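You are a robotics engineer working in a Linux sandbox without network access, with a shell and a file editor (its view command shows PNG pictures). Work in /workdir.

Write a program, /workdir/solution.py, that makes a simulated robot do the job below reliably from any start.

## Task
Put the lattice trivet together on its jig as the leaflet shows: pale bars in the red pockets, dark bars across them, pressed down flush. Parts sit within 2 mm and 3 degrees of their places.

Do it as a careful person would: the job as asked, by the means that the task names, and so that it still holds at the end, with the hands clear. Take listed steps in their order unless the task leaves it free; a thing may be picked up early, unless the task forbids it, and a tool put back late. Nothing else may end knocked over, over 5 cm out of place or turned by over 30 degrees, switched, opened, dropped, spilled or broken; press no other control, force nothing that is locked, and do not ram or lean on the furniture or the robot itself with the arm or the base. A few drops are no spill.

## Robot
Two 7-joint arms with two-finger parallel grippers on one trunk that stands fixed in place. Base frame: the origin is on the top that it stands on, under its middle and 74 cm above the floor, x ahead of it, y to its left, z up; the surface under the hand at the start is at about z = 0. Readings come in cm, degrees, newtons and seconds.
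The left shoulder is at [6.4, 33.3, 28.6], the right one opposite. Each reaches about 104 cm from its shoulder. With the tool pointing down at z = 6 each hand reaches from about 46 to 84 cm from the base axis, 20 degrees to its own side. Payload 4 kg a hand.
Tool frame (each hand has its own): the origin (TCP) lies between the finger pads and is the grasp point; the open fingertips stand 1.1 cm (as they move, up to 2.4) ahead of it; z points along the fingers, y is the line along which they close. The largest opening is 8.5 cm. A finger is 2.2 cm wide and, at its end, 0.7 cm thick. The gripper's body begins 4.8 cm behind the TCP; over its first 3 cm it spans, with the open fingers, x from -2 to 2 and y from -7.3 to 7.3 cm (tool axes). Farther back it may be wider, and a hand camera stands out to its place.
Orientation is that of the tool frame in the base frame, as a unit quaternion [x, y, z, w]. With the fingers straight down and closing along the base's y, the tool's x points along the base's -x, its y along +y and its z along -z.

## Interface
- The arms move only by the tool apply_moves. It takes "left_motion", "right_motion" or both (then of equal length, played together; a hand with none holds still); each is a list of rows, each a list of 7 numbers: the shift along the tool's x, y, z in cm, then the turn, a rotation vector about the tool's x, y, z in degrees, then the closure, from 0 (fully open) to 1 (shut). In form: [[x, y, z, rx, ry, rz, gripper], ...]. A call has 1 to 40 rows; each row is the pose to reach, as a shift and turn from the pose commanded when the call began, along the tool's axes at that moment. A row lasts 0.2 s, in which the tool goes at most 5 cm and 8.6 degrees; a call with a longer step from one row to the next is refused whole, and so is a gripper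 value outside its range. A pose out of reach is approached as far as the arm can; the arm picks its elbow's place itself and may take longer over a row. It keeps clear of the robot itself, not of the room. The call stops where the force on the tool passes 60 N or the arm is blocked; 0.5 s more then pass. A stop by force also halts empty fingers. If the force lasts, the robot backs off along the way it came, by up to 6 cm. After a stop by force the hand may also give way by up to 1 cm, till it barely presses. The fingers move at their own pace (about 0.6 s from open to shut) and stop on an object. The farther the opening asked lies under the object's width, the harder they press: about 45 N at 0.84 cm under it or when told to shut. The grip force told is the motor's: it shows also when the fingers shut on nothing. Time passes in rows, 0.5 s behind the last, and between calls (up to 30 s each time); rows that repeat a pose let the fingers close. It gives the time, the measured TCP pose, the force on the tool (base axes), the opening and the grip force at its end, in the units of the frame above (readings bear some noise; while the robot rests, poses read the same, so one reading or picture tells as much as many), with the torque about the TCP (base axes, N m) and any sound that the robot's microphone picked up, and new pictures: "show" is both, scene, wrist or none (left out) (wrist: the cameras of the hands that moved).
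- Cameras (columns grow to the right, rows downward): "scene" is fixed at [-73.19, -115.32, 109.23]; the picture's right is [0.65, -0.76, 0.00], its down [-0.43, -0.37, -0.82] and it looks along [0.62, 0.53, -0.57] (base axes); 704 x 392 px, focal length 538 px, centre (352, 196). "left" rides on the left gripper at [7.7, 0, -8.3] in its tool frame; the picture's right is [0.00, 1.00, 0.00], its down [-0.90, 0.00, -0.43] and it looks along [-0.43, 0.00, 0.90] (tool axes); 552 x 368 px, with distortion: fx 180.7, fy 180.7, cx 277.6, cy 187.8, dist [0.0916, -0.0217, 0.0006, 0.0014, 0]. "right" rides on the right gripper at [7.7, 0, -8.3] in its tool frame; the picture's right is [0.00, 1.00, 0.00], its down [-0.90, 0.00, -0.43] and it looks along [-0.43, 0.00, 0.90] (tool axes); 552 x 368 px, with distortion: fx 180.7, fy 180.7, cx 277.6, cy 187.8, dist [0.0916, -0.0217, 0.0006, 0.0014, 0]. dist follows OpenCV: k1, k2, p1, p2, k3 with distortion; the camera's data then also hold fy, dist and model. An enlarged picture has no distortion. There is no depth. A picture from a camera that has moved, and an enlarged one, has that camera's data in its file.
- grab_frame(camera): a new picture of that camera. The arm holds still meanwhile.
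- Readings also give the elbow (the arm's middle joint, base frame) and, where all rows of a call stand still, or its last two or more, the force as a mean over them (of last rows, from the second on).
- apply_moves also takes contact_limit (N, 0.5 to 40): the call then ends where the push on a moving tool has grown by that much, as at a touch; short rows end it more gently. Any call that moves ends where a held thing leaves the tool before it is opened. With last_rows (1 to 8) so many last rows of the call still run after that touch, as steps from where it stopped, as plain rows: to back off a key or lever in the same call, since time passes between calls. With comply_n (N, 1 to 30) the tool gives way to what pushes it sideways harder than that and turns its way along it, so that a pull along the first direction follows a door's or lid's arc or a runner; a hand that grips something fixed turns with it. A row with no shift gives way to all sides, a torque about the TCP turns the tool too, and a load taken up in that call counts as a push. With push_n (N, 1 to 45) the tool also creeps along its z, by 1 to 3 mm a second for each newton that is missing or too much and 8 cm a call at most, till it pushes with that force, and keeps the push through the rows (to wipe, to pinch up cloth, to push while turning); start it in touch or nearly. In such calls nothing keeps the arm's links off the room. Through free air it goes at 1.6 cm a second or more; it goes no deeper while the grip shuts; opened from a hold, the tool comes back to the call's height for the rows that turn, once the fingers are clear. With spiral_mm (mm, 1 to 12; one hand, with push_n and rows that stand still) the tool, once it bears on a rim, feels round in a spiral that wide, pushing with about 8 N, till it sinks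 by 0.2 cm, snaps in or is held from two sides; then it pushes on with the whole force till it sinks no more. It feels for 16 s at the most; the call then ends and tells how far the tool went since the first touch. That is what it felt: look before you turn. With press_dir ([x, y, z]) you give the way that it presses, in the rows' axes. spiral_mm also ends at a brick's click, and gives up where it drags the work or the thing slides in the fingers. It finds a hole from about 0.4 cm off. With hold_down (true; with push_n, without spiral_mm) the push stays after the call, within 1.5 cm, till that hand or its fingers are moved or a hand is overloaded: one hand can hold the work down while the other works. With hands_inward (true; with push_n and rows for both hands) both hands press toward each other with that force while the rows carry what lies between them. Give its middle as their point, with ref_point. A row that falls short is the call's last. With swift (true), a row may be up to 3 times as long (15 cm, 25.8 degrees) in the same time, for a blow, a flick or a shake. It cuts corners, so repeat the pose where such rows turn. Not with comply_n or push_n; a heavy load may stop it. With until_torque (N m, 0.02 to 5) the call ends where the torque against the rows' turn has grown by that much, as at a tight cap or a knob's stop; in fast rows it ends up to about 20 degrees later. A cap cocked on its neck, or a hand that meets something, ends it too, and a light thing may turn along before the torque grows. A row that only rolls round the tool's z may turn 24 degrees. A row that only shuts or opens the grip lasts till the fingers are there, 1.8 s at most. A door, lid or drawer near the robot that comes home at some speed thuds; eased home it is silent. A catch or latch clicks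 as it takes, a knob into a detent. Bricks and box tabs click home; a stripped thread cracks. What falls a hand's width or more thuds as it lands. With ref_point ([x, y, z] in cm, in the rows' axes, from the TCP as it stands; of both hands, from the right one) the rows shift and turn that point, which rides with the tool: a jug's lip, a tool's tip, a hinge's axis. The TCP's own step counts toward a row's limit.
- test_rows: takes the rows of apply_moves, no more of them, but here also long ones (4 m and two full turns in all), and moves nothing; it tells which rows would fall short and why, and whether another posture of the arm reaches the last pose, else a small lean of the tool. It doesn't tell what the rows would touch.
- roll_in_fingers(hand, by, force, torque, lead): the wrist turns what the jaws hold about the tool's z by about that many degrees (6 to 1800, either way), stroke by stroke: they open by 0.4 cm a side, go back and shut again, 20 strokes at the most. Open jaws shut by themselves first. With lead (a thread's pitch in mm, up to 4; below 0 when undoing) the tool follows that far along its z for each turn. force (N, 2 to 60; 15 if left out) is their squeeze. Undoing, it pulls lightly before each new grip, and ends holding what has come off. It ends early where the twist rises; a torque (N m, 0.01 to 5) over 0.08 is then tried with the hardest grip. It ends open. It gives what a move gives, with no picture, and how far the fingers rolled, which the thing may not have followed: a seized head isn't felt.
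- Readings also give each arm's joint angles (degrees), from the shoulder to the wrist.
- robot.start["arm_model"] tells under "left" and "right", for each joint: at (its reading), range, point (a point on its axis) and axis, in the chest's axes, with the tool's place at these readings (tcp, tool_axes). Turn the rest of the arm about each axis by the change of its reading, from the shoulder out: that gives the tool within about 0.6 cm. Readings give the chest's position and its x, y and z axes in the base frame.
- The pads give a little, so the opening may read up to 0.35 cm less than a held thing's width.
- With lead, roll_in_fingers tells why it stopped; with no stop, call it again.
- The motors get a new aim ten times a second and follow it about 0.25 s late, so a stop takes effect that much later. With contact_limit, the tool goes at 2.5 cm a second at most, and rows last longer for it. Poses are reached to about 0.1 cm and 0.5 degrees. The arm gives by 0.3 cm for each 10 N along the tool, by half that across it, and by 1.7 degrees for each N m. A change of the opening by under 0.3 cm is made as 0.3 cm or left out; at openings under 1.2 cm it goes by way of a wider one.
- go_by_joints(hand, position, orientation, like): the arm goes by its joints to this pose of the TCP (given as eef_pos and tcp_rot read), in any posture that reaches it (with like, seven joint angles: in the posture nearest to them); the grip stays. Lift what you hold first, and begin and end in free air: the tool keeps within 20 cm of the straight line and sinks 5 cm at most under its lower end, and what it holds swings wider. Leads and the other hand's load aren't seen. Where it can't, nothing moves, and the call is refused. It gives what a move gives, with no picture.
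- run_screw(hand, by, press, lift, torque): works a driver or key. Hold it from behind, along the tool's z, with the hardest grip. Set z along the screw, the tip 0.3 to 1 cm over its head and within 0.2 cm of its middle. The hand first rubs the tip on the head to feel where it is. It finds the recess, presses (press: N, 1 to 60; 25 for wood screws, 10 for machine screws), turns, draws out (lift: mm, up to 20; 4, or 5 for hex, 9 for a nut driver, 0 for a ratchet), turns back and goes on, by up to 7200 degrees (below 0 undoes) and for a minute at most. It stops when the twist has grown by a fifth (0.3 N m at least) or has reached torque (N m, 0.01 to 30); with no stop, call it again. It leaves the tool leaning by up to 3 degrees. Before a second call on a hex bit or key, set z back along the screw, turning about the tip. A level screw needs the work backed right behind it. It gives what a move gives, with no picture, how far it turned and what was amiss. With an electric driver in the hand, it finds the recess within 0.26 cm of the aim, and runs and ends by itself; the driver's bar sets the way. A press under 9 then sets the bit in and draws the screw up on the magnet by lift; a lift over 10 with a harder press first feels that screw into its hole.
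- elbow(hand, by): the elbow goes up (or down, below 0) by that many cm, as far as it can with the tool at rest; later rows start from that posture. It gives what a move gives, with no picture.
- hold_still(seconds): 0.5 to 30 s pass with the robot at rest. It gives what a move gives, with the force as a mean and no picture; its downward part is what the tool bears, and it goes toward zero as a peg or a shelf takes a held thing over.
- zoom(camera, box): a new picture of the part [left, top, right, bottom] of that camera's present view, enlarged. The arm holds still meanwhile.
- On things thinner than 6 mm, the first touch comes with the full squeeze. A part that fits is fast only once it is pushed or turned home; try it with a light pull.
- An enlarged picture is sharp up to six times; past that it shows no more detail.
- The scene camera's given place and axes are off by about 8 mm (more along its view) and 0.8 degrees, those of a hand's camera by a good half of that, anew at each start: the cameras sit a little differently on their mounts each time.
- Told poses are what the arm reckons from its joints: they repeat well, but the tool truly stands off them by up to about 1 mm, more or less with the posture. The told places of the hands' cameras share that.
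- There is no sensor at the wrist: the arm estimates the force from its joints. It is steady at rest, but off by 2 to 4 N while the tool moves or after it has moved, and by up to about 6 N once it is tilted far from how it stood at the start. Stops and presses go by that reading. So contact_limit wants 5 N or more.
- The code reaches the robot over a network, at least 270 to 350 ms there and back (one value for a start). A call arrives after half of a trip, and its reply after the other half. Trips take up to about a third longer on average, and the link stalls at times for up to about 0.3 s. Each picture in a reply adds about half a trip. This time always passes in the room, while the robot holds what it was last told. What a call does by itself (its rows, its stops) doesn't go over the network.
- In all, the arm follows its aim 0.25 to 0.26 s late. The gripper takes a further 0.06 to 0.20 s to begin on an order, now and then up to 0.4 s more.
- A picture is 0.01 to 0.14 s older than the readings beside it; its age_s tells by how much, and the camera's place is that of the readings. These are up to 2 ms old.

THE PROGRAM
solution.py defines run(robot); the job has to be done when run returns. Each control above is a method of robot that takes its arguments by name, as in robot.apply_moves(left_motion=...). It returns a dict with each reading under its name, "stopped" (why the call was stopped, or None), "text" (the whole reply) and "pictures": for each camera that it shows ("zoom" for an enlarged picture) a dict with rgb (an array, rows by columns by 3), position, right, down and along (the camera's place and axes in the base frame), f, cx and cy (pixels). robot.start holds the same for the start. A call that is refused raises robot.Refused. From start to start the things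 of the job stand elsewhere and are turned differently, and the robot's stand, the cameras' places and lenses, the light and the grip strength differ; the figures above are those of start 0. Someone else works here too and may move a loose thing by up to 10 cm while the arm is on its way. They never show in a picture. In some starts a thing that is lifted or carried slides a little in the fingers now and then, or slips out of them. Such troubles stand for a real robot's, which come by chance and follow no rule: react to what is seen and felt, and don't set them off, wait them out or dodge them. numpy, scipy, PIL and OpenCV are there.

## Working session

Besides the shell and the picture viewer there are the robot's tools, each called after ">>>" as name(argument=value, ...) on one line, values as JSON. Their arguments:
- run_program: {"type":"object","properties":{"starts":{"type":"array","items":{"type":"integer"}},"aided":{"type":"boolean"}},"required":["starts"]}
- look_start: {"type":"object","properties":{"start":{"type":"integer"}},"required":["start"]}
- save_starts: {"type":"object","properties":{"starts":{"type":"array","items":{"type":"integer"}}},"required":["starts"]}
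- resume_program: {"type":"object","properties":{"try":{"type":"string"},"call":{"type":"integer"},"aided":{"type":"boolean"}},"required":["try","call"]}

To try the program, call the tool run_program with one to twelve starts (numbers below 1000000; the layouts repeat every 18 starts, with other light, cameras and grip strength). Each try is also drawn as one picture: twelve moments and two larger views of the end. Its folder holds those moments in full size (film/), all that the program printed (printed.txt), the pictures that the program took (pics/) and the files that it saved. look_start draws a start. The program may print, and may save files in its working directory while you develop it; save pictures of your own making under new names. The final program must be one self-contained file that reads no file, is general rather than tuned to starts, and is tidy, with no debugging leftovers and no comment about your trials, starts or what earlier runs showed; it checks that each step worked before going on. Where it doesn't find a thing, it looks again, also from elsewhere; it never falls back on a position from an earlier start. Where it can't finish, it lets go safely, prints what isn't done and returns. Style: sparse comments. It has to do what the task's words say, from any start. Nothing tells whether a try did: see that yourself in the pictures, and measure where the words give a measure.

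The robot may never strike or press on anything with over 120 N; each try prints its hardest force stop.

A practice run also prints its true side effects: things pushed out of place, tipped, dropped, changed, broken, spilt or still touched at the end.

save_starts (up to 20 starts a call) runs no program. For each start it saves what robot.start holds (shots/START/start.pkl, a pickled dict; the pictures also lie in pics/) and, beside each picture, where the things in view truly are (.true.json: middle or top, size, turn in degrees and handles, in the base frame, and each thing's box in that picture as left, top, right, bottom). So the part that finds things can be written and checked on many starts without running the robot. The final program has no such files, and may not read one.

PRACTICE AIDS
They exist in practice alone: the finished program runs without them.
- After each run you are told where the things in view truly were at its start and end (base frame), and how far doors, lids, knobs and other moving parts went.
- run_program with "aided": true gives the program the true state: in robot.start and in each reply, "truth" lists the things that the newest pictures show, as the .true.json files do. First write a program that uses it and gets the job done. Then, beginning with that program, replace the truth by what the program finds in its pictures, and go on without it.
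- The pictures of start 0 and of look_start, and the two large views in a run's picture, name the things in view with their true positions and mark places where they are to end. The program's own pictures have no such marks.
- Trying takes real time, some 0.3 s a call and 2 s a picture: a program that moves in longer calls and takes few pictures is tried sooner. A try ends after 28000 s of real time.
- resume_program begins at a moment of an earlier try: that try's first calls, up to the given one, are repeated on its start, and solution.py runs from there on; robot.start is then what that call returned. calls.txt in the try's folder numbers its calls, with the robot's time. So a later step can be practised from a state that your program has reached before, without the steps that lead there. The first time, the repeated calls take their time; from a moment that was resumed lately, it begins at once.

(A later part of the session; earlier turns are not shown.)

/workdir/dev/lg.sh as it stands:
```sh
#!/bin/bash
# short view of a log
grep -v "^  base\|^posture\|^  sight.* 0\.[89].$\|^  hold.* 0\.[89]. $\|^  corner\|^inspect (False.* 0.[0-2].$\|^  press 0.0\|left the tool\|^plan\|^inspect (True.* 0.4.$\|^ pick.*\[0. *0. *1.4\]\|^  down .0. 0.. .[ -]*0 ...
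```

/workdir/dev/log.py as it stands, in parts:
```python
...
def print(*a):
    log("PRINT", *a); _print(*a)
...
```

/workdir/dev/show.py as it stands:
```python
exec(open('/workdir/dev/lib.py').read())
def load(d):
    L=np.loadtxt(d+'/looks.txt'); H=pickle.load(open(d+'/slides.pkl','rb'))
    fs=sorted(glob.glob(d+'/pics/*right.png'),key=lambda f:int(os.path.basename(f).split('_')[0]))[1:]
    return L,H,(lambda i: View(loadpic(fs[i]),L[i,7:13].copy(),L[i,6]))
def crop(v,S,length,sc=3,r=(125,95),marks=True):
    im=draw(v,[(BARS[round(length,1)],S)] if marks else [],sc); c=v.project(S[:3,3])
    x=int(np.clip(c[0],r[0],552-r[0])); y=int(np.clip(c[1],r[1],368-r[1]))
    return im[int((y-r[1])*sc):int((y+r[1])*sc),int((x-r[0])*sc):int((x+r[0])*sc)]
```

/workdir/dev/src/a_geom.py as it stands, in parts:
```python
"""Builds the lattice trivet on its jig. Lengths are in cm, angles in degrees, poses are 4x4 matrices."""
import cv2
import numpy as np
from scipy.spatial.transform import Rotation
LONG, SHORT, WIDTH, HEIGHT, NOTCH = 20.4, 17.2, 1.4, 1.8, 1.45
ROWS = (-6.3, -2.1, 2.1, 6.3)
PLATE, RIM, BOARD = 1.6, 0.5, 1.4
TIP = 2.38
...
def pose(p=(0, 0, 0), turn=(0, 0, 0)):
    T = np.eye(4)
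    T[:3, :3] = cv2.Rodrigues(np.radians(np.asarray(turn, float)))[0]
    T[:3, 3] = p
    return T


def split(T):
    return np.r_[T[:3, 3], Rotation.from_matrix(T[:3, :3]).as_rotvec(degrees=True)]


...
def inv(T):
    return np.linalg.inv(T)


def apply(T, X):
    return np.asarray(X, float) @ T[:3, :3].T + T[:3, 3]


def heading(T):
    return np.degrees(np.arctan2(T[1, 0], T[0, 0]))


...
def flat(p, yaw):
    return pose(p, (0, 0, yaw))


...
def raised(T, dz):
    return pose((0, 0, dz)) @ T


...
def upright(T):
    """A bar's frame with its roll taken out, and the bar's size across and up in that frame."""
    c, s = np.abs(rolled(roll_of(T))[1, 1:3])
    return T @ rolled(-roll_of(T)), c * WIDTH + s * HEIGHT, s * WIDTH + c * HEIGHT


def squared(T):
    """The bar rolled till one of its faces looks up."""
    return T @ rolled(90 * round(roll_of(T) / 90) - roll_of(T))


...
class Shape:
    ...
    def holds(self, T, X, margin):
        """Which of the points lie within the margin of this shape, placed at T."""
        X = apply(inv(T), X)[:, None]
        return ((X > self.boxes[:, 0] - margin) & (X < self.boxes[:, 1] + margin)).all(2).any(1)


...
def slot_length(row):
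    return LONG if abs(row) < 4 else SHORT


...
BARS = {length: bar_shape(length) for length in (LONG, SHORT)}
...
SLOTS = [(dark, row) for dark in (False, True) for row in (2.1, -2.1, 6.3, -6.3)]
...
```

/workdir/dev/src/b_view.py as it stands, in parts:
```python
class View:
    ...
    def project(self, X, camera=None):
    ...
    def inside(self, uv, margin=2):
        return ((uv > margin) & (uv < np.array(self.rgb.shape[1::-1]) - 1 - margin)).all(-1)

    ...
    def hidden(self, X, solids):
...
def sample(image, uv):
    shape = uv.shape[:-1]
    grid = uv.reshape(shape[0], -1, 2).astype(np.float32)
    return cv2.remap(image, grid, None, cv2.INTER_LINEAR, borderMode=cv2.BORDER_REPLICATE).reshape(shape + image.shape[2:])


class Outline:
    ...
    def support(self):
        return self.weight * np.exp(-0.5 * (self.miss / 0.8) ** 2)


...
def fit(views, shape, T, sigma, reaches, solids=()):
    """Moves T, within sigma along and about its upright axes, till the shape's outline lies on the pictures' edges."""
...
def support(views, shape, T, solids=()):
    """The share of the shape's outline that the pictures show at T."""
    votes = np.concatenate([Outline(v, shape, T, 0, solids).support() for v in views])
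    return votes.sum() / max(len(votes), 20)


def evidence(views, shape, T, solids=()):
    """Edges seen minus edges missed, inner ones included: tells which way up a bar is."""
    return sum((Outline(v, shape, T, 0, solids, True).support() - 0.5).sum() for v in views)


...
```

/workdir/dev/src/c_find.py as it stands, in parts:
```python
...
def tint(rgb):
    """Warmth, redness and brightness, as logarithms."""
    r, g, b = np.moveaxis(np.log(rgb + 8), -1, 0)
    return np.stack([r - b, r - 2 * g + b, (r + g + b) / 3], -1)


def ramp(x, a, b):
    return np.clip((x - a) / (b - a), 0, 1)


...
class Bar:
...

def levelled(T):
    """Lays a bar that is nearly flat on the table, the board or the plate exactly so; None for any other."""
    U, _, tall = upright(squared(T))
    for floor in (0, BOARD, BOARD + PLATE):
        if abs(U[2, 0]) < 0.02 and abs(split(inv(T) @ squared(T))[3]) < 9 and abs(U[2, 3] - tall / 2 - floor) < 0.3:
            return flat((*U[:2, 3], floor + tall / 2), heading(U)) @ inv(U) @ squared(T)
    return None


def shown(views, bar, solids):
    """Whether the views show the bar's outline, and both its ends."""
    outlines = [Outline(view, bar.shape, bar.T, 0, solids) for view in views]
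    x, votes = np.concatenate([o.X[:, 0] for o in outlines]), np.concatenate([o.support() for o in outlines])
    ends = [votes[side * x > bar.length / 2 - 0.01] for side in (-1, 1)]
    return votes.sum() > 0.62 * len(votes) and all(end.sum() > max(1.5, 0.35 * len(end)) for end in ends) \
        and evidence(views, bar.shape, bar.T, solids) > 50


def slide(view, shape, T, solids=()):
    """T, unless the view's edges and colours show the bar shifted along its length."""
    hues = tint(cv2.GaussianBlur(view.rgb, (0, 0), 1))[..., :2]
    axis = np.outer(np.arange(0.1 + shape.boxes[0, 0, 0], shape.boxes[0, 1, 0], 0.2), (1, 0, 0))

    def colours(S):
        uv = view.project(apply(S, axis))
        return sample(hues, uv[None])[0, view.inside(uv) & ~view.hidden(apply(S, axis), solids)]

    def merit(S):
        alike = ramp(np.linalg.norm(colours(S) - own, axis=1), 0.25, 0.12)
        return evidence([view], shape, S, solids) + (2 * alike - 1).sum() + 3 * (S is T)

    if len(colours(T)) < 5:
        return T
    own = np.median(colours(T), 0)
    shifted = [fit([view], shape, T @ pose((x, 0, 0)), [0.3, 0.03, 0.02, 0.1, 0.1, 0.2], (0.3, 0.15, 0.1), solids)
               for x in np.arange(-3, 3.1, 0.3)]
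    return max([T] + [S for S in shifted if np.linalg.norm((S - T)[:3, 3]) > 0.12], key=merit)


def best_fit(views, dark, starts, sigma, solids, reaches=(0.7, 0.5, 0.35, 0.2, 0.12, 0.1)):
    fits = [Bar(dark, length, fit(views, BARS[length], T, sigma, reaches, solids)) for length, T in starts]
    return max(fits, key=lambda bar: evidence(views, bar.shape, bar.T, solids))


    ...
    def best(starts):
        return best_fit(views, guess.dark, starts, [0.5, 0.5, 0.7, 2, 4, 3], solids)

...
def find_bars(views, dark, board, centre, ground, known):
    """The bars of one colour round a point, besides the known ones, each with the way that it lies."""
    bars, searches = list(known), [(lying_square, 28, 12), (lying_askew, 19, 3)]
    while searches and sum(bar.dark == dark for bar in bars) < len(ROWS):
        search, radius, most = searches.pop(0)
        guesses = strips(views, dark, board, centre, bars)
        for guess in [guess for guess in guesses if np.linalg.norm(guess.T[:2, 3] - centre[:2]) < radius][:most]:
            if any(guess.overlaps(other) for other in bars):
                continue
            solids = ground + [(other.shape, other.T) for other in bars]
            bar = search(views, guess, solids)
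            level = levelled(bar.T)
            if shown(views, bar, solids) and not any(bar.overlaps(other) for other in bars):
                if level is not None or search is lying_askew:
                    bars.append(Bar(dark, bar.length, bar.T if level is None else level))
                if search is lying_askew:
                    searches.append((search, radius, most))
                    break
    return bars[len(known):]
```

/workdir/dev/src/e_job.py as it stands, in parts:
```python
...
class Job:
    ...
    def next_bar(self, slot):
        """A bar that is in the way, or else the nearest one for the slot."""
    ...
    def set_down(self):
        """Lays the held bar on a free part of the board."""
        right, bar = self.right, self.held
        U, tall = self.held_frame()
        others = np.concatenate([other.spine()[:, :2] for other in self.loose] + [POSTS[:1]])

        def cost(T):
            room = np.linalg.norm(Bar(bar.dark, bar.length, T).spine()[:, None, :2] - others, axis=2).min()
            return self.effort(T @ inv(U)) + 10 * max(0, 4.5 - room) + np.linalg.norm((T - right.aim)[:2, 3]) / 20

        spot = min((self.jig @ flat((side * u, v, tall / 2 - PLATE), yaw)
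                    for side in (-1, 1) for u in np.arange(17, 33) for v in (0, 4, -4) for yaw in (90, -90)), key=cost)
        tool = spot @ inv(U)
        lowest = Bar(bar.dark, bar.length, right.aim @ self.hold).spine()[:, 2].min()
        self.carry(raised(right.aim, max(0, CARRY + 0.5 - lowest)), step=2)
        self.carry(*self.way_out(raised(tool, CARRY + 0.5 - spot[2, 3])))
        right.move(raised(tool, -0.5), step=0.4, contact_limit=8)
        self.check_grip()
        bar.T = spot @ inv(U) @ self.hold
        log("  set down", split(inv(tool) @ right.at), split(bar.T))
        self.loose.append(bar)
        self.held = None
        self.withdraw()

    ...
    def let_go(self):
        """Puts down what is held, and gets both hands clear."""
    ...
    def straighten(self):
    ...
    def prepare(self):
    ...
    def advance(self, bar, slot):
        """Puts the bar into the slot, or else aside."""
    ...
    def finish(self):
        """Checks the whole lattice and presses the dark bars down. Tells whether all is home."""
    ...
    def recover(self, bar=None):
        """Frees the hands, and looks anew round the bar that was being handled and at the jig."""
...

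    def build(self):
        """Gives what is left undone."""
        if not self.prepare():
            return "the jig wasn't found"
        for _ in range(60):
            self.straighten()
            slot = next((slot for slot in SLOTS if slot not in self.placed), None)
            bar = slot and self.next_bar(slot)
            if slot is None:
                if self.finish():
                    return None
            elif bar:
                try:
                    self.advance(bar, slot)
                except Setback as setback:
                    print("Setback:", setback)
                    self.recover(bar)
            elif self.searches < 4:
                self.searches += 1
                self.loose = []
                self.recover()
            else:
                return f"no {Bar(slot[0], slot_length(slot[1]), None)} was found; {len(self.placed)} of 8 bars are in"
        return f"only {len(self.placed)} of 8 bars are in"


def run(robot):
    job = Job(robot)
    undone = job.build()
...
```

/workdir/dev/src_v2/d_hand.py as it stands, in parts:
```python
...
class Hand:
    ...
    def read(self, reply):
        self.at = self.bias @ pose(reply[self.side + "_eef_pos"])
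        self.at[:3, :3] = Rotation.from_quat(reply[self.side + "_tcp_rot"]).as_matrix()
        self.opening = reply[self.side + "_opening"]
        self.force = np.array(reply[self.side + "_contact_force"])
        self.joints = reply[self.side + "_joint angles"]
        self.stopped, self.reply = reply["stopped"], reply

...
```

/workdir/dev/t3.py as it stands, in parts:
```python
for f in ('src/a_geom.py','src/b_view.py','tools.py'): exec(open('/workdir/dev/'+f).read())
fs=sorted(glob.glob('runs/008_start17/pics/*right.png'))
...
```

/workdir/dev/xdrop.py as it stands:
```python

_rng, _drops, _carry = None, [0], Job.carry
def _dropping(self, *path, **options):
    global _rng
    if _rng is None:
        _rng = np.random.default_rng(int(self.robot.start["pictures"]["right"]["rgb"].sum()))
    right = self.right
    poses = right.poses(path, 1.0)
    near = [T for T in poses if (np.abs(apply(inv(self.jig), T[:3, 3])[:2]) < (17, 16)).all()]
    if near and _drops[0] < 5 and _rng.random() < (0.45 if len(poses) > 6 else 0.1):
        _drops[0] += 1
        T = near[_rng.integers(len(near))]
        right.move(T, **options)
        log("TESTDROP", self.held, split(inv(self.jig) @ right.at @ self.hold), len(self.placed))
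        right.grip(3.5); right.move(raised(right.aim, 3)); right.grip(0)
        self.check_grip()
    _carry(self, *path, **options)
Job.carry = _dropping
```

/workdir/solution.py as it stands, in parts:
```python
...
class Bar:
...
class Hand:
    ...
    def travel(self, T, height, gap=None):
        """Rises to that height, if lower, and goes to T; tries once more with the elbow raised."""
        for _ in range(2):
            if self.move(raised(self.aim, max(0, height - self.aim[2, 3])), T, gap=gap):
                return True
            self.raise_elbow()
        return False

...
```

View /workdir/start0/pics/000_scene.png

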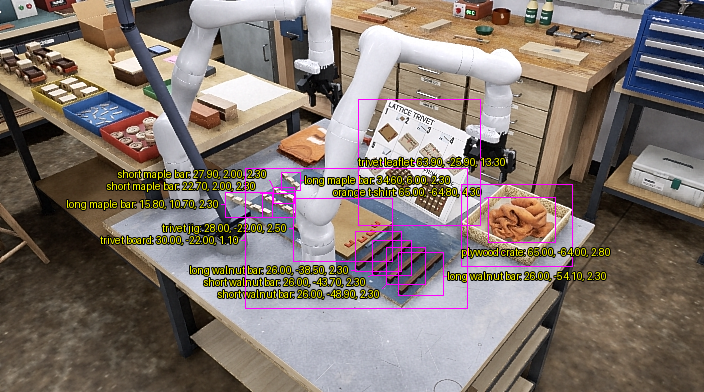

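```bash
cd /workdir/dev && cp -r src src_v3 && cat lib.py | head -30 && python3 - <<'EOF'
import re
p='src/c_find.py'; s=open(p).read()
old=s[s.index('def levelled(T):'):s.index('def shown(')]
new='''def levelled(T, ground):
    """Lays a bar that is nearly flat on the table, board or plate beneath it exactly so; None for any other."""
    U, _, tall = upright(squared(T))
    floor = max((z for z in (BOARD, BOARD + PLATE) for shape, S in ground if shape.holds(S, [(*U[:2, 3], z - 0.2)], 0)[0]), default=0)
    if abs(U[2, 0]) < 0.02 and abs(split(inv(T) @ squared(T))[3]) < 9 and abs(U[2, 3] - tall / 2 - floor) < 0.3:
        return flat((*U[:2, 3], floor + tall / 2), heading(U)) @ inv(U) @ squared(T)
    return None


'''
s=s.replace(old,new).replace('level = levelled(bar.T)','level = levelled(bar.T, ground)')
old=s[s.index('    if len(colours(T)) < 5:'):s.index('def best_fit(')]
new='''    def best(start, shifts):
        fits = [fit([view], shape, start @ pose((x, 0, 0)), [0.3, 0.03, 0.02, 0.1, 0.1, 0.2], (0.3, 0.15, 0.1), solids) for x in shifts]
        return max([start] + [S for S in fits if np.linalg.norm((S - T)[:3, 3]) > 0.12], key=merit)

    if len(colours(T)) < 5:
        return T
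    own = np.median(colours(T), 0)
    return best(best(T, np.arange(-3, 3.1, 0.3)), PITCH * np.array([-2, -1, 1, 2]))


'''
s=s.replace(old,new)
open(p,'w').write(s)
p='src/a_geom.py'; s=open(p).read()
s=s.replace("ROWS = (-6.3, -2.1, 2.1, 6.3)\n","ROWS, PITCH = (-6.3, -2.1, 2.1, 6.3), 4.2\n")
open(p,'w').write(s)
EOF
cat > t13.py <<'EOF'
exec(open('/workdir/dev/show.py').read())
import sys
for d in sys.argv[1:]:
    L,H,V=load(d)
    n=bad=0
    for i,length,T,S,ns in H:
        v=V(i); shape=BARS[round(length,1)]
        hues = tint(cv2.GaussianBlur(v.rgb, (0, 0), 1))[..., :2]
        axis = np.outer(np.arange(0.1 + shape.boxes[0, 0, 0], shape.boxes[0, 1, 0], 0.2), (1, 0, 0))
        def colours(S):
            uv = v.project(apply(S, axis))
            return sample(hues, uv[None])[0, v.inside(uv) & ~v.hidden(apply(S, axis), ())]
        if len(colours(T))<5: continue
        own=np.median(colours(T),0)
        def merit(S):
            alike = ramp(np.linalg.norm(colours(S) - own, axis=1), 0.25, 0.12)
            return evidence([v], shape, S) + (2 * alike - 1).sum()
        m0=merit(S)
        ms=[merit(fit([v], shape, S @ pose((x, 0, 0)), [0.3, 0.03, 0.02, 0.1, 0.1, 0.2], (0.3, 0.15, 0.1))) - m0 for x in (-8.4,-4.2,4.2,8.4)]
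        n+=1
        if max(ms)>-12: print(d,i,ns,length,round(m0),np.round(ms),round(support([v],shape,S),2)); bad+=1
    print(d,n,bad,flush=True)
EOF
cd /workdir; ls -d runs/*/slides.pkl | sed 's/.slides.pkl//' > /tmp/ds; cat dev/lib.py | head -5; (python3 dev/t13.py $(head -8 /tmp/ds) > /tmp/a.txt 2>&1 &  python3 dev/t13.py $(tail -8 /tmp/ds) > /tmp/b.txt 2>&1; wait); cat /tmp/a.txt /tmp/b.txt
```

```text
import glob as _g
for _f in sorted(_g.glob('/workdir/dev/src/[a-d]*.py'))+['/workdir/dev/tools.py','/workdir/dev/truth.py']: exec(open(_f).read())
import time
_View=View
def View(p,fix=None,opening=8.5):
    return _View(p,np.zeros(6) if fix is None else fix,opening)
def runpics(run):
    d=glob.glob(f'/workdir/runs/{run}_*')[0]
    return sorted(glob.glob(d+'/pics/*right.png'),key=lambda f:int(os.path.basename(f).split('_')[0]))
def colruns(): return sorted(glob.glob('/workdir/runs/009_*')+glob.glob('/workdir/runs/010_*'),key=lambda d:int(d.split('start')[1]))
def colviews(d):
    fs=sorted(glob.glob(d+'/pics/*right.png'))[1:]; fix=np.zeros(6)
    return [View(loadpic(f),fix,8.5 if k<11 else 3.4) for k,f in enumerate(fs)]
import glob as _g
for _f in sorted(_g.glob('/workdir/dev/src/[a-d]*.py'))+['/workdir/dev/tools.py','/workdir/dev/truth.py']: exec(open(_f).read())
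import time
_View=View
def View(p,fix=None,opening=8.5):
runs/021_start39 35 9 17.2 36 [ -7.   2. -38. -49.] 0.08
runs/021_start39 46 1
runs/021_start40 45 0
runs/021_start41 41 0
runs/021_start42 42 0
runs/021_start44 40 0
runs/021_start45 44 0
runs/021_start48 19 0 20.4 103 [-67. -40. -10. -30.] 0.94
runs/021_start48 20 0 20.4 103 [-67. -40.  -8. -27.] 0.96
runs/021_start48 21 0 20.4 102 [-68. -40. -10. -28.] 0.96
runs/021_start48 41 3
runs/021_start52 16 9 20.4 68 [-28.  16.  21. -12.] 0.19
runs/021_start52 52 1
runs/022_start54 12 9 20.4 41 [-17.  -9. -44. -79.] 0.03
runs/022_start54 226 0 17.2 46 [-11.   2. -43. -73.] 0.89
runs/022_start54 84 2
runs/022_start55 28 9 20.4 19 [ 29.  40. -43. -60.] 0.2
runs/022_start55 79 1
runs/022_start57 103 0 17.2 84 [ -23.    2.  -55. -101.] 0.89
runs/022_start57 95 1
runs/022_start59 40 0 20.4 85 [-73. -44. -10. -12.] 0.88
runs/022_start59 41 0 20.4 76 [-74. -45.  -8.  -7.] 0.87
runs/022_start59 70 0 20.4 72 [-63. -39.  -4. -12.] 0.83
runs/022_start59 58 3
runs/023_start54 48 0
runs/023_start57 104 0
runs/023_start61 63 0
runs/023_start64 21 9 20.4 99 [-65. -35.  52.  18.] 0.74
runs/023_start64 22 0 20.4 107 [-55. -30.  30.  -8.] 0.82
runs/023_start64 23 0 20.4 96 [-42. -29.  26. -12.] 0.84
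runs/023_start64 57 0 17.2 104 [ -38.  -10.  -69. -110.] 0.94
runs/023_start64 68 0 17.2 103 [ -40.   -2.  -74. -108.] 0.94
runs/023_start64 88 0 17.2 106 [ -37.   -8.  -67. -107.] 0.91
runs/023_start64 65 6
```

```bash
cd /workdir/dev && python3 - <<'EOF'
p='src/c_find.py'; s=open(p).read()
old=s[s.index('    def merit(S):'):s.index('def best_fit(')]
new='''    def merit(S):
        alike = ramp(np.linalg.norm(colours(S) - own, axis=1), 0.25, 0.12)
        return evidence([view], shape, S, solids) + (2 * alike - 1).sum()

    if len(colours(T)) < 5:
        return T
    own = np.median(colours(T), 0)
    for shifts, margin in ((np.arange(-3, 3.1, 0.3), 3), (PITCH * np.array([-2, -1, 1, 2]), 12)):
        fits = [fit([view], shape, T @ pose((x, 0, 0)), [0.3, 0.03, 0.02, 0.1, 0.1, 0.2], (0.3, 0.15, 0.1), solids) for x in shifts]
        T = max([T] + [S for S in fits if np.linalg.norm((S - T)[:3, 3]) > 0.12], key=lambda S: merit(S) + margin * (S is T))
    return T


'''
s=s.replace(old,new)
open(p,'w').write(s)

p='src/e_job.py'; s=open(p).read()
s=s.replace("10 * max(0, 4.5 - room)","25 * max(0, 4 - room)")
s=s.replace("for u in np.arange(17, 33) for v in (0, 4, -4) for yaw in (90, -90)), key=cost)","for u in np.arange(15.5, 33.1, 0.5) for v in (0, 4, -4) for yaw in (90, -90)), key=cost)")
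old=s[s.index('    def build(self):'):]
new='''    def build(self):
        """Gives what is left undone."""
        if not self.prepare():
            return "the jig wasn't found"
        most = stalls = 0
        while stalls < 24:
            self.straighten()
            slot = next((slot for slot in SLOTS if slot not in self.placed), None)
            bar = slot and self.next_bar(slot)
            if slot is None and self.finish():
                return None
            try:
                if bar:
                    self.advance(bar, slot)
                elif slot:
                    stalls += 3 - stalls % 4
            except self.robot.Refused as refusal:
                print("Refused:", refusal)
                self.recover(bar)
            except Setback as setback:
                print("Setback:", setback)
                self.recover(bar)
            stalls, most = (0, len(self.placed)) if len(self.placed) > most else (stalls + 1, most)
            if stalls and stalls % 4 == 0:
                self.searches, self.loose = self.searches + 1, []
                self.recover()
        return self.missing()
'''
print(old)
EOF
grep -n "Refused" src/*.py
```

```text
    def build(self):
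        """Gives what is left undone."""
        if not self.prepare():
            return "the jig wasn't found"
        for _ in range(60):
            self.straighten()
            slot = next((slot for slot in SLOTS if slot not in self.placed), None)
            bar = slot and self.next_bar(slot)
            if slot is None:
                if self.finish():
                    return None
            elif bar:
                try:
                    self.advance(bar, slot)
                except Setback as setback:
                    print("Setback:", setback)
                    self.recover(bar)
            elif self.searches < 4:
                self.searches += 1
                self.loose = []
                self.recover()
            else:
                return f"no {Bar(slot[0], slot_length(slot[1]), None)} was found; {len(self.placed)} of 8 bars are in"
        return f"only {len(self.placed)} of 8 bars are in"


def run(robot):
    job = Job(robot)
    undone = job.build()
    job.right.travel(raised(job.right.aim, 6), 15)
    print("Not done: " + undone if undone else "The trivet is put together.")

src/d_hand.py:91:        except self.robot.Refused:
src/d_hand.py:104:        except self.robot.Refused:
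```

```bash
cd /workdir/dev && python3 - <<'EOF'
p='src/e_job.py'; s=open(p).read()
old=s[s.index('    def build(self):'):]
new='''    def build(self):
        """Tells whether the trivet got finished. Where it stalls, it forgets the loose bars and looks for them anew."""
        most = stalls = 0
        while self.searches < 8:
            self.straighten()
            slot = next((slot for slot in SLOTS if slot not in self.placed), None)
            bar = slot and self.next_bar(slot)
            if slot is None and self.finish():
                return True
            if bar:
                try:
                    self.advance(bar, slot)
                except (Setback, self.robot.Refused) as setback:
                    print("Setback:", setback)
                    self.recover(bar)
            stalls, most = (0, len(self.placed)) if len(self.placed) > most else (stalls + 1, most)
            if stalls > 3 or (slot and not bar):
                self.searches, self.loose, stalls = self.searches + 1, [], 0
                self.recover()
        return False

    def undone(self):
        if self.jig is None:
            return "the jig wasn't found"
        missing = [str(Bar(dark, slot_length(row), None)) for dark, row in SLOTS if (dark, row) not in self.placed]
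        return "still to be seated: " + ", ".join(missing) if missing else "the lattice isn't pressed flush"


def run(robot):
    job, done = Job(robot), False
    try:
        done = job.prepare() and job.build()
    except Exception as error:
        print("Stopped:", repr(error))
    with suppress(robot.Refused):
        if not done:
            job.let_go()
        job.right.travel(raised(job.right.aim, 6), 15)
    print("The trivet is put together." if done else "Not done: " + job.undone())
'''
s=s.replace(old,new)
open(p,'w').write(s)
p='src/a_geom.py'; s=open(p).read()
s=s.replace('import cv2\n','from contextlib import suppress\n\nimport cv2\n',1)
open(p,'w').write(s)
EOF
./build.sh xdrop.py && python3 -c "
import ast;ast.parse(open('/workdir/solution.py').read())"
```

```text
(no output)
```

>>> run_program(starts=[64,66,67,69,71,74])

```text
start 64: the program ran to its end; ended at 1033 s after 468 calls; force stops 0; side effects: none; picture: runs/024_start64/film.png
truly, at the start (base frame, cm): short maple bar middle [22.7, 2.0, 2.3], turned -90.0 degrees; long maple bar middle [9.8, 5.2, 0.7], turned -87.0 degrees; long maple bar middle [33.1, 2.0, 2.3], turned -90.0 degrees; short maple bar middle [39.1, 3.3, 2.3], turned -101.0 degrees; short walnut bar middle [26.0, -43.7, 2.3], turned 0.0 degrees; long walnut bar middle [26.0, -38.5, 2.3], turned 0.0 degrees; long walnut bar middle [26.0, -54.1, 2.3], turned 0.0 degrees; short walnut bar middle [26.0, -48.9, 2.3], turned 0.0 degrees; orange t-shirt middle [65.0, -64.8, 4.3], its own corners (two of the hem, then the upper outer ends) [[54.4, -62.6, 0.8], [76.5, -59.8, 1.7], [71.0, -65.3, 0.7], [61.6, -65.2, 0.7]], the middle of its top edge [74.5, -67.6, 0.8], 17% lying open; plywood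 crate middle [65.0, -64.0, 2.8], turned 180.0 degrees; trivet leaflet middle [61.0, -21.5, 13.3], turned -85.0 degrees; trivet jig middle [28.0, -22.0, 2.5], turned -90.0 degrees; trivet board middle [30.0, -22.0, 1.1], turned -90.0 degrees
truly, at the end (base frame, cm): short maple bar middle [21.7, -21.9, 3.9], turned -90.0 degrees; long maple bar middle [30.1, -21.9, 3.9], turned -90.0 degrees; long maple bar middle [25.9, -21.9, 3.9], turned -90.0 degrees; short maple bar middle [34.3, -21.9, 3.9], turned -90.0 degrees; short walnut bar middle [28.0, -15.6, 3.9], turned 0.0 degrees; long walnut bar middle [28.0, -19.8, 3.9], turned 0.0 degrees; long walnut bar middle [28.0, -24.0, 3.9], turned 0.0 degrees; short walnut bar middle [27.9, -28.2, 3.9], turned 0.0 degrees; trivet jig middle [28.0, -22.0, 2.5], turned -90.0 degrees; trivet board middle [30.0, -22.0, 1.1], turned -90.0 degrees; trivet leaflet middle [61.0, -21.5, 13.3], turned -85.0 degrees; packing cloth middle [59.9, 63.1, 14.1], its own corners [[73.5, 47.5, 14.1], [73.7, 77.5, 14.1], [47.3, 78.3, 14.1], [47.1, 48.2, 14.1]], 100% lying open
Setback: the long pale bar slipped from the fingers
Setback: the long pale bar slipped from the fingers
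Setback: the long pale bar slipped from the fingers
Setback: the long pale bar slipped from the fingers
Setback: the long pale bar slipped from the fingers
Setback: the long dark bar slipped from the fingers
The trivet is put together.

start 66: the program ran to its end; ended at 1082 s after 505 calls; force stops 0; side effects: none; picture: runs/024_start66/film.png
truly, at the start (base frame, cm): short maple bar middle [21.5, 26.7, 2.3], turned -23.0 degrees; long maple bar middle [18.0, -8.9, 0.9], turned -44.0 degrees; long maple bar middle [19.4, 7.1, 2.3], turned 25.0 degrees; short maple bar middle [11.4, 13.8, 2.3], turned 73.0 degrees; short walnut bar middle [49.3, -19.6, 2.3], turned 45.0 degrees; long walnut bar middle [45.6, -15.9, 2.3], turned 45.0 degrees; long walnut bar middle [56.6, -26.9, 2.3], turned 45.0 degrees; short walnut bar middle [53.0, -23.3, 2.3], turned 45.0 degrees; trivet leaflet middle [61.8, 18.0, 13.3], turned -50.0 degrees; trivet jig middle [35.4, -2.8, 2.5], turned -45.0 degrees; trivet board middle [36.8, -1.4, 1.1], turned -45.0 degrees
truly, at the end (base frame, cm): short maple bar middle [39.8, 1.6, 3.9], turned -45.0 degrees; long maple bar middle [36.8, -1.4, 3.9], turned 135.0 degrees; long maple bar middle [33.9, -4.4, 3.9], turned 135.0 degrees; short maple bar middle [30.9, -7.3, 3.9], turned 135.0 degrees; short walnut bar middle [30.9, 1.5, 3.9], turned 45.0 degrees; long walnut bar middle [33.9, -1.4, 3.9], turned 45.0 degrees; long walnut bar middle [36.8, -4.4, 3.9], turned 45.0 degrees; short walnut bar middle [39.8, -7.3, 3.9], turned 45.0 degrees; trivet jig middle [35.4, -2.8, 2.5], turned -45.0 degrees; trivet board middle [36.8, -1.4, 1.1], turned -45.0 degrees; folded orange t-shirt middle [26.3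, 51.8, 3.1], turned 136.0 degrees; trivet leaflet middle [61.8, 18.0, 13.3], turned -50.0 degrees; folded orange t-shirt middle [25.1, 51.6, 1.0], turned 134.0 degrees; toy mallet middle [44.0, 58.3, 1.7], turned 135.0 degrees
Setback: the long pale bar slipped from the fingers
Setback: the long pale bar slipped from the fingers
Setback: the long pale bar slipped from the fingers
Setback: the long pale bar slipped from the fingers
Setback: the long pale bar slipped from the fingers
Setback: the long pale bar slipped from the fingers
The trivet is put together.

start 67: the program ran to its end; ended at 1339 s after 596 calls; force stops 0; side effects: none; picture: runs/024_start67/film.png
truly, at the start (base frame, cm): short maple bar middle [14.6, 10.4, 2.3], turned -45.0 degrees; long maple bar middle [7.3, 8.6, 2.3], turned 152.0 degrees; long maple bar middle [26.4, 25.7, 2.3], turned 36.0 degrees; short maple bar middle [18.3, 14.1, 2.3], turned -45.0 degrees; short walnut bar middle [49.3, -19.6, 2.3], turned 45.0 degrees; long walnut bar middle [45.6, -15.9, 2.3], turned 45.0 degrees; long walnut bar middle [56.6, -26.9, 2.3], turned 45.0 degrees; short walnut bar middle [53.0, -23.3, 2.3], turned 45.0 degrees; trivet leaflet middle [63.3, 18.7, 13.3], turned -55.0 degrees; trivet jig middle [35.4, -2.8, 2.5], turned -45.0 degrees; trivet board middle [36.8, -1.4, 1.1], turned -45.0 degrees
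truly, at the end (base frame, cm): short maple bar middle [39.8, 1.5, 3.9], turned -45.0 degrees; long maple bar middle [36.8, -1.4, 3.9], turned 135.0 degrees; long maple bar middle [33.9, -4.4, 3.9], turned -45.0 degrees; short maple bar middle [30.9, -7.4, 3.9], turned -45.0 degrees; short walnut bar middle [30.9, 1.5, 3.9], turned 45.0 degrees; long walnut bar middle [33.9, -1.4, 3.9], turned 45.0 degrees; long walnut bar middle [36.8, -4.4, 3.9], turned 45.0 degrees; short walnut bar middle [39.8, -7.4, 3.9], turned 45.0 degrees; trivet jig middle [35.3, -2.9, 2.5], turned -45.0 degrees; trivet board middle [36.8, -1.4, 1.1], turned -45.0 degrees; folded orange t-shirt middle [26.3, 51.8, 3.1], turned 136.0 degrees; trivet leaflet middle [63.3, 18.7, 13.3], turned -55.0 degrees; folded orange t-shirt middle [25.1, 51.6, 1.0], turned 134.0 degrees; toy mallet middle [44.0, 58.3, 1.7], turned 135.0 degrees
Setback: the bar has slid in the fingers
Setback: the long pale bar slipped from the fingers
Setback: the left hand missed the bar
Setback: the long pale bar slipped from the fingers
Setback: the long dark bar slipped from the fingers
Setback: the long dark bar slipped from the fingers
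Setback: the bar isn't seen in the fingers
Setback: the long dark bar won't go in
The trivet is put together.

start 69: the program ran to its end; ended at 909 s after 452 calls; force stops 0; side effects: none; picture: runs/024_start69/film.png
truly, at the start (base frame, cm): short maple bar middle [14.6, 10.4, 2.3], turned -45.0 degrees; long maple bar middle [2.4, 10.3, 2.3], turned 142.0 degrees; long maple bar middle [22.1, 19.1, 2.3], turned 141.0 degrees; short maple bar middle [18.3, 14.1, 2.3], turned -45.0 degrees; short walnut bar middle [49.3, -19.6, 2.3], turned 45.0 degrees; long walnut bar middle [45.6, -15.9, 2.3], turned 45.0 degrees; long walnut bar middle [56.6, -26.9, 2.3], turned 45.0 degrees; short walnut bar middle [53.0, -23.3, 2.3], turned 45.0 degrees; trivet leaflet middle [53.3, 26.4, 13.3], turned -46.0 degrees; trivet board middle [36.8, -1.4, 1.1], turned -45.0 degrees; trivet jig middle [35.4, -2.8, 2.5], turned -45.0 degrees; folded orange t-shirt middle [26.3, 51.8, 3.1], turned 136.0 degrees
truly, at the end (base frame, cm): short maple bar middle [39.8, 1.6, 3.9], turned -45.0 degrees; long maple bar middle [36.9, -1.3, 3.9], turned 135.0 degrees; long maple bar middle [33.9, -4.3, 3.9], turned 135.0 degrees; short maple bar middle [30.9, -7.2, 3.9], turned -45.0 degrees; short walnut bar middle [30.9, 1.6, 3.9], turned 45.0 degrees; long walnut bar middle [33.9, -1.3, 3.9], turned 45.0 degrees; long walnut bar middle [36.9, -4.3, 3.9], turned 45.0 degrees; short walnut bar middle [39.8, -7.2, 3.9], turned 45.0 degrees; trivet jig middle [35.4, -2.8, 2.5], turned -45.0 degrees; trivet board middle [36.8, -1.4, 1.1], turned -45.0 degrees; trivet leaflet middle [53.3, 26.4, 13.3], turned -46.0 degrees; folded orange t-shirt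 middle [26.3, 51.8, 3.1], turned 136.0 degrees; folded orange t-shirt middle [25.1, 51.6, 1.0], turned 134.0 degrees; toy mallet middle [44.0, 58.3, 1.7], turned 135.0 degrees
Setback: the short pale bar slipped from the fingers
Setback: the bar isn't seen in the fingers
Setback: the short pale bar is no longer where it was
Setback: the long dark bar slipped from the fingers
Setback: the long dark bar slipped from the fingers
Setback: the short dark bar slipped from the fingers
Setback: the short dark bar slipped from the fingers
The trivet is put together.

start 71: the program ran to its end; ended at 857 s after 395 calls; force stops 0; side effects: none; picture: runs/024_start71/film.png
truly, at the start (base frame, cm): short maple bar middle [14.6, 10.4, 2.3], turned -45.0 degrees; long maple bar middle [11.0, 6.7, 2.3], turned -45.0 degrees; long maple bar middle [20.2, 24.0, 2.3], turned 166.0 degrees; short maple bar middle [18.3, 14.1, 2.3], turned -45.0 degrees; short walnut bar middle [49.3, -19.6, 2.3], turned 45.0 degrees; long walnut bar middle [45.6, -15.9, 2.3], turned 45.0 degrees; long walnut bar middle [56.6, -26.9, 2.3], turned 45.0 degrees; short walnut bar middle [53.0, -23.3, 2.3], turned 45.0 degrees; trivet leaflet middle [63.4, 20.8, 13.3], turned -59.0 degrees; trivet jig middle [35.4, -2.8, 2.5], turned -45.0 degrees; trivet board middle [36.8, -1.4, 1.1], turned -45.0 degrees
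truly, at the end (base frame, cm): short maple bar middle [39.7, 1.6, 3.9], turned -45.0 degrees; long maple bar middle [33.8, -4.3, 3.9], turned -45.0 degrees; long maple bar middle [36.7, -1.3, 3.9], turned 135.0 degrees; short maple bar middle [30.8, -7.3, 3.9], turned -45.0 degrees; short walnut bar middle [30.8, 1.6, 3.9], turned 45.0 degrees; long walnut bar middle [33.8, -1.3, 3.9], turned 45.0 degrees; long walnut bar middle [36.8, -4.3, 3.9], turned 45.0 degrees; short walnut bar middle [39.7, -7.3, 3.9], turned 45.0 degrees; trivet jig middle [35.3, -2.8, 2.5], turned -45.0 degrees; trivet board middle [36.8, -1.4, 1.1], turned -45.0 degrees; folded orange t-shirt middle [26.3, 51.8, 3.1], turned 136.0 degrees; folded orange t-shirt middle [25.1, 51.6, 1.0], turned 134.0 degrees; toy mallet middle [44.1, 58.3, 1.7], turned 135.0 degrees; trivet leaflet middle [63.4, 20.8, 13.3], turned -59.0 degrees
Setback: the long pale bar slipped from the fingers
Setback: the long pale bar slipped from the fingers
Setback: the long pale bar slipped from the fingers
Setback: the long pale bar slipped from the fingers
Setback: the long pale bar slipped from the fingers
The trivet is put together.

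start 74: the program ran to its end; ended at 1307 s after 614 calls; force stops 0; side effects: none; picture: runs/024_start74/film.png
truly, at the start (base frame, cm): short maple bar middle [22.7, 2.0, 2.3], turned -90.0 degrees; long maple bar middle [17.5, 2.0, 2.3], turned -90.0 degrees; long maple bar middle [41.0, 6.1, 2.3], turned 18.0 degrees; short maple bar middle [27.9, 2.0, 2.3], turned -90.0 degrees; short walnut bar middle [26.0, -43.7, 2.3], turned 0.0 degrees; long walnut bar middle [26.0, -38.5, 2.3], turned 0.0 degrees; long walnut bar middle [26.0, -54.1, 2.3], turned 0.0 degrees; short walnut bar middle [26.0, -48.9, 2.3], turned 0.0 degrees; orange t-shirt middle [65.0, -64.8, 4.3], its own corners (two of the hem, then the upper outer ends) [[54.4, -62.6, 0.8], [76.5, -59.8, 1.7], [71.0, -65.3, 0.7], [61.6, -65.2, 0.7]], the middle of its top edge [74.5, -67.6, 0.8], 17% lying open; plywood crate middle [65.0, -64.0, 2.8], turned 180.0 degrees; trivet leaflet middle [59.8, -24.6, 13.3], turned -89.0 degrees; folded orange t-shirt middle [60.2, 23.0, 3.1], turned 91.0 degrees; trivet jig middle [28.0, -22.0, 2.5], turned -90.0 degrees; trivet board middle [30.0, -22.0, 1.1], turned -90.0 degrees
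truly, at the end (base frame, cm): short maple bar middle [34.2, -21.9, 3.9], turned -90.0 degrees; long maple bar middle [25.8, -22.0, 3.9], turned -90.0 degrees; long maple bar middle [30.0, -22.0, 3.9], turned 90.0 degrees; short maple bar middle [21.6, -22.0, 3.9], turned -90.0 degrees; short walnut bar middle [27.9, -15.7, 3.9], turned 0.0 degrees; long walnut bar middle [27.9, -19.9, 3.9], turned 0.0 degrees; long walnut bar middle [28.0, -24.1, 3.9], turned 0.0 degrees; short walnut bar middle [28.0, -28.3, 3.9], turned 0.0 degrees; trivet jig middle [28.0, -22.0, 2.5], turned -90.0 degrees; trivet board middle [30.0, -22.0, 1.1], turned -90.0 degrees; trivet leaflet middle [59.8, -24.6, 13.3], turned -89.0 degrees; packing cloth middle [59.9, 63.1, 14.1], its own corners [[73.5, 47.5, 14.1], [73.7, 77.5, 14.1], [47.3, 78.3, 14.1], [47.1, 48.2, 14.1]], 100% lying open
Setback: the short pale bar slipped from the fingers
Setback: the short pale bar slipped from the fingers
Setback: the short pale bar slipped from the fingers
Setback: the long dark bar slipped from the fingers
Setback: the long dark bar slipped from the fingers
Setback: the long dark bar slipped from the fingers
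Setback: the long dark bar slipped from the fingers
Setback: the bar has slid in the fingers
The trivet is put together.
```

```bash
cd /workdir; dev/lg.sh runs/024_start67 170
```

```text
bars [52. -20. 3.] 4 0 long dark[45.7 -15.8 2.3 44.9]-180 long dark[56.7 -26.9 2.3 44.9]-180 short dark[49.3 -19.5 2.3 45. ]180 short dark[53. -23.2 2.3 45. ]180
bars [18. 14. 3.] 8 0 short pale[14.7 10.4 2.3 134.8]0 short pale[18.4 14.1 2.3 135.1]-0 long pale[7.3 8.6 2.3 152.1]-0 long pale[26.4 25.8 2.3 36.1]0
 hold [0.02 0.01 -0.83 0.02 0.88 -0.03] 0.89 MOVED
PRINT Setback: the bar has slid in the fingers
bars [34. -4. 7.] 8 0 long dark[45.7 -15.8 2.3 44.9]-180 long pale[33.9 -4.3 3.9 134.9]-0
TESTDROP long pale bar [-0.02 -2.21 2.67 -0.24 0.06 0.2 ] 1
PRINT Setback: the long pale bar slipped from the fingers
bars [37. -1. 10.] 7 1 long dark[45.7 -15.8 2.3 44.9]-180 long pale[36.7 -1.5 4.1 135. ]-53
inspect (False, -2.1) [0.01, 0.06, 0.26] 0.49
 pick long pale bar [36.71 -1.52 4.11 0.01 -0.01 134.98] -52.52 [0. 0. 1.81] 3.38
 hold [1.45 -1.19 -0.02 -0. -0.23 -1.14] 0.60 MOVED
 hold [0.03 -0.03 0. -0. 0.08 0.04] 0.59 
PRINT Setback: the left hand missed the bar
 set down [0.01 0.02 -2.38 -0.22 0.1 -0.13] [46.04 -19.04 2.1 -84.93 -35.18 35.2 ]
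bars [46. -19. 2.] 7 1 long pale[44.5 -19.5 2.1 44.6]-90 short dark[53. -23.2 2.3 45. ]180 long dark[56.7 -26.9 2.3 45. ]180 short dark[49.6 -19.8 2.3 47.2]-180 long dark
 touch 0.01 [-3.56 -3.51 0. ]
 dragged [-3.2 -3.37 -0.01] [3. 4. 12.5]
bars [45. -20. 2.] 6 1 long pale[41.2 -23. 2.1 44.1]-90 long dark[46.3 -12.6 2.3 42.5]-180 short dark[53. -23.2 2.3 45. ]-180 short dark[49.6 -19.8 2.3 47.2]-180
bars [35. -3. 3.] 5 1
bars [52. -20. 3.] 7 1 long pale[41.1 -23. 2.1 43.8]-90 long dark[46.3 -12.7 2.3 42.4]180 long dark[56.7 -26.9 2.3 45. ]180 short dark[53. -23.2 2.3 44.9]-180 short dark[
 pick long pale bar [41.14 -22.97 2.1 -0. -0. 43.84] -90.00 [0. 0. 1.] 2.90
TESTDROP long pale bar [-9.97 8.65 7.23 -78.83 50.65 -50.47] 1
PRINT Setback: the long pale bar slipped from the fingers
bars [37. -16. 15.] 7 1 short dark[53. -23.2 2.3 44.9]-180 long pale[36.3 -20.5 3.4 73.5]23 short dark[49.6 -19.8 2.3 47.2]180 long dark[46.4 -12.7 2.3 42.6]180
bars [36. -2. 17.] 5 1 long pale[36.3 -20.3 3.8 73.6]94 long dark[46.4 -12.7 2.3 42.5]180
bars [35. -3. 3.] 4 1 long pale[36.3 -20.3 3.8 73.6]94
bars [35. -3. 3.] 6 1 long pale[36.3 -20.3 3.8 73.6]94 long dark[46.4 -12.7 2.3 42.4]180
bars [58. -8. 3.] 7 1 short dark[53. -23.3 2.3 45. ]180 long dark[46.3 -12.7 2.3 42.4]180 short dark[49.2 -20.1 2.3 47.1]-180 long dark[56.7 -26.9 2.3 45.2]180
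 pick long pale bar [36.34 -20.29 3.8 8.63 -11.47 73.56] 94.36 [0. 0. 1.13] 3.90
 sight [-0.01 0. -0. 0.01 -0.1 0.01] 0.75
 sight [-0.03 -0. -0.01 -0. 0.03 -0. ] 0.62
 hold [-0.2 -0.11 0.02 -90.11 1.34 -1.8 ] 0.84 MOVED
 hold [0. 0. -0.04 -0.02 -1.06 0.11] 0.92 MOVED
 down [0. 0.] [0.09 0.4 0.48 0.31 0.13 -0.02] [1.2 0. 1.6]
 pick long dark bar [46.3 -12.67 2.3 0. -0. 42.4 ] 180.00 [-4.2 7. 0.85] 3.40
TESTDROP long dark bar [-4.82 -0.28 4.22 126.15 -128.32 0. ] 4
PRINT Setback: the long dark bar slipped from the fingers
bars [36. -9. 13.] 4 4 short dark[49.2 -20.1 2.3 47.1]-180 long dark[39. -6.1 5.7 43.6]-177
 pick long dark bar [38.99 -6.1 5.7 0.26 -0.64 43.65] -177.06 [0. 0. 1.47] 3.49
TESTDROP long dark bar [-1.92 -0.1 4.77 126.31 -127.79 0.35] 4
PRINT Setback: the long dark bar slipped from the fingers
bars [37. -4. 13.] 4 4 long dark[36.6 -4. 4.4 44.5]-134
inspect (True, -2.1) [0.12, 0.02, 0.58] 0.50
 pick long dark bar [36.58 -4.03 4.44 0.33 -0.81 44.53] -133.98 [0. 0. 1.86] 4.27
 hold [0.05 0.02 -0.19 -0.17 -0.51 -0.37] 0.54 
PRINT Setback: the bar isn't seen in the fingers
TESTDROP long dark bar [-16.1 0.13 4.63 -69.6 69.51 -69.69] 4
bars [37. -4. 9.] 4 4 long dark[45.2 -12.8 2.1 47.4]90
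 touch -0.02 [1.84 -1.69 0. ]
 dragged [2.04 -1.68 -0.01] [1.2 1.1 12.2]
bars [45. -13. 2.] 4 4 long dark[56.7 -26.9 2.3 45.2]180 short dark[53. -23.2 2.3 45.1]180 short dark[49.6 -19.8 2.3 47.3]-180 long dark[47.3 -14.4 2.1 49.4]90
bars [34. -4. 17.] 3 4 long dark[47.3 -14.4 2.1 49.4]90
bars [35. -3. 3.] 3 4 long dark[47.3 -14.4 2.1 49.4]90
bars [35. -3. 3.] 3 4 long dark[47.3 -14.4 2.1 49.4]90
bars [31. -24. 3.] 3 4 short dark[49.6 -19.9 2.3 46.8]180 long dark[47.3 -14.4 2.1 49.4]90
bars [14. -7. 3.] 3 4
bars [52. -20. 3.] 4 4 long dark[56.7 -26.9 2.3 45. ]-180 short dark[53. -23.2 2.3 44.9]-180 short dark[49.5 -19.8 2.3 47.1]-180 long dark[47.2 -14.4 2.1 49.5]90
 pick long dark bar [47.24 -14.36 2.1 -0. 0. 49.49] 90.00 [0. 0. 1.] 3.80
 hold [0.3 0.01 -0. 0. 0.04 -0.11] 0.94 MOVED
 down [0. -0.04] [-0.01 -0. -1.38 -0.24 0.06 0.06] [2.1 -1.3 1.2]
 down [-0.12 0. ] [-0.11 0.04 -1.42 0.45 0.12 0.18] [1.2 -0.9 1.6]
 down [0.06 -0.02] [0.03 -0.11 -1.82 -0.26 0.08 -0.44] [0.6 -1.5 -0.3]
 down [-0.16 0. ] [-0.14 0.07 -1.42 0.08 -0.13 0.09] [2.5 1.5 1.4]
 down [-0.16 0. ] [-0.18 -0.05 -1.4 0.13 -0.29 0.12] [2.1 -0.4 1.1]
 down [-0.14 -0.02] [-0.15 0.04 -1.42 -0.21 -0.05 0.1 ] [1.2 -0.6 2. ]
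 down [-0.14 -0.02] [-0.08 -0.1 -1.43 -0.03 0.41 0.15] [0.4 -0.7 0.5]
 down [-0.14 -0.02] [-0.21 0.03 -1.42 0.13 -0.25 -0.31] [1.2 1.2 1.2]
 down [-0.14 -0.02] [-0.15 0. -1.4 -0.21 -0.01 0.15] [1.2 0. 1.9]
 down [-0.12 -0.02] [-0.07 -0.03 -1.4 0.39 0.08 0.17] [1.4 0. 1.4]
 down [-0.12 -0.02] [-0.16 -0. -1.41 -0.2 -0.03 -0.36] [2.8 -1.9 1.8]
 down [-0.12 -0.02] [-0.09 0.02 -1.41 -0.2 -0.07 0.16] [2.8 -0.3 1.7]
 down [-0.12 -0.04] [-0.09 -0.1 -1.44 0.36 0.07 0.15] [1.8 -0.7 2.5]
PRINT Setback: the long dark bar won't go in
 set down [-0.09 -0. -0.03 -0.04 -0.06 -0.12] [23.39 9.22 2.3 166.1 68.83 0.04]
bars [23. 9. 2.] 4 4 long dark[23.4 9.3 2.3 45.1]-180
 hold [0.05 0.01 0.34 -0.06 -0.58 -0. ] 0.98 MOVED
PRINT The trivet is put together.
```

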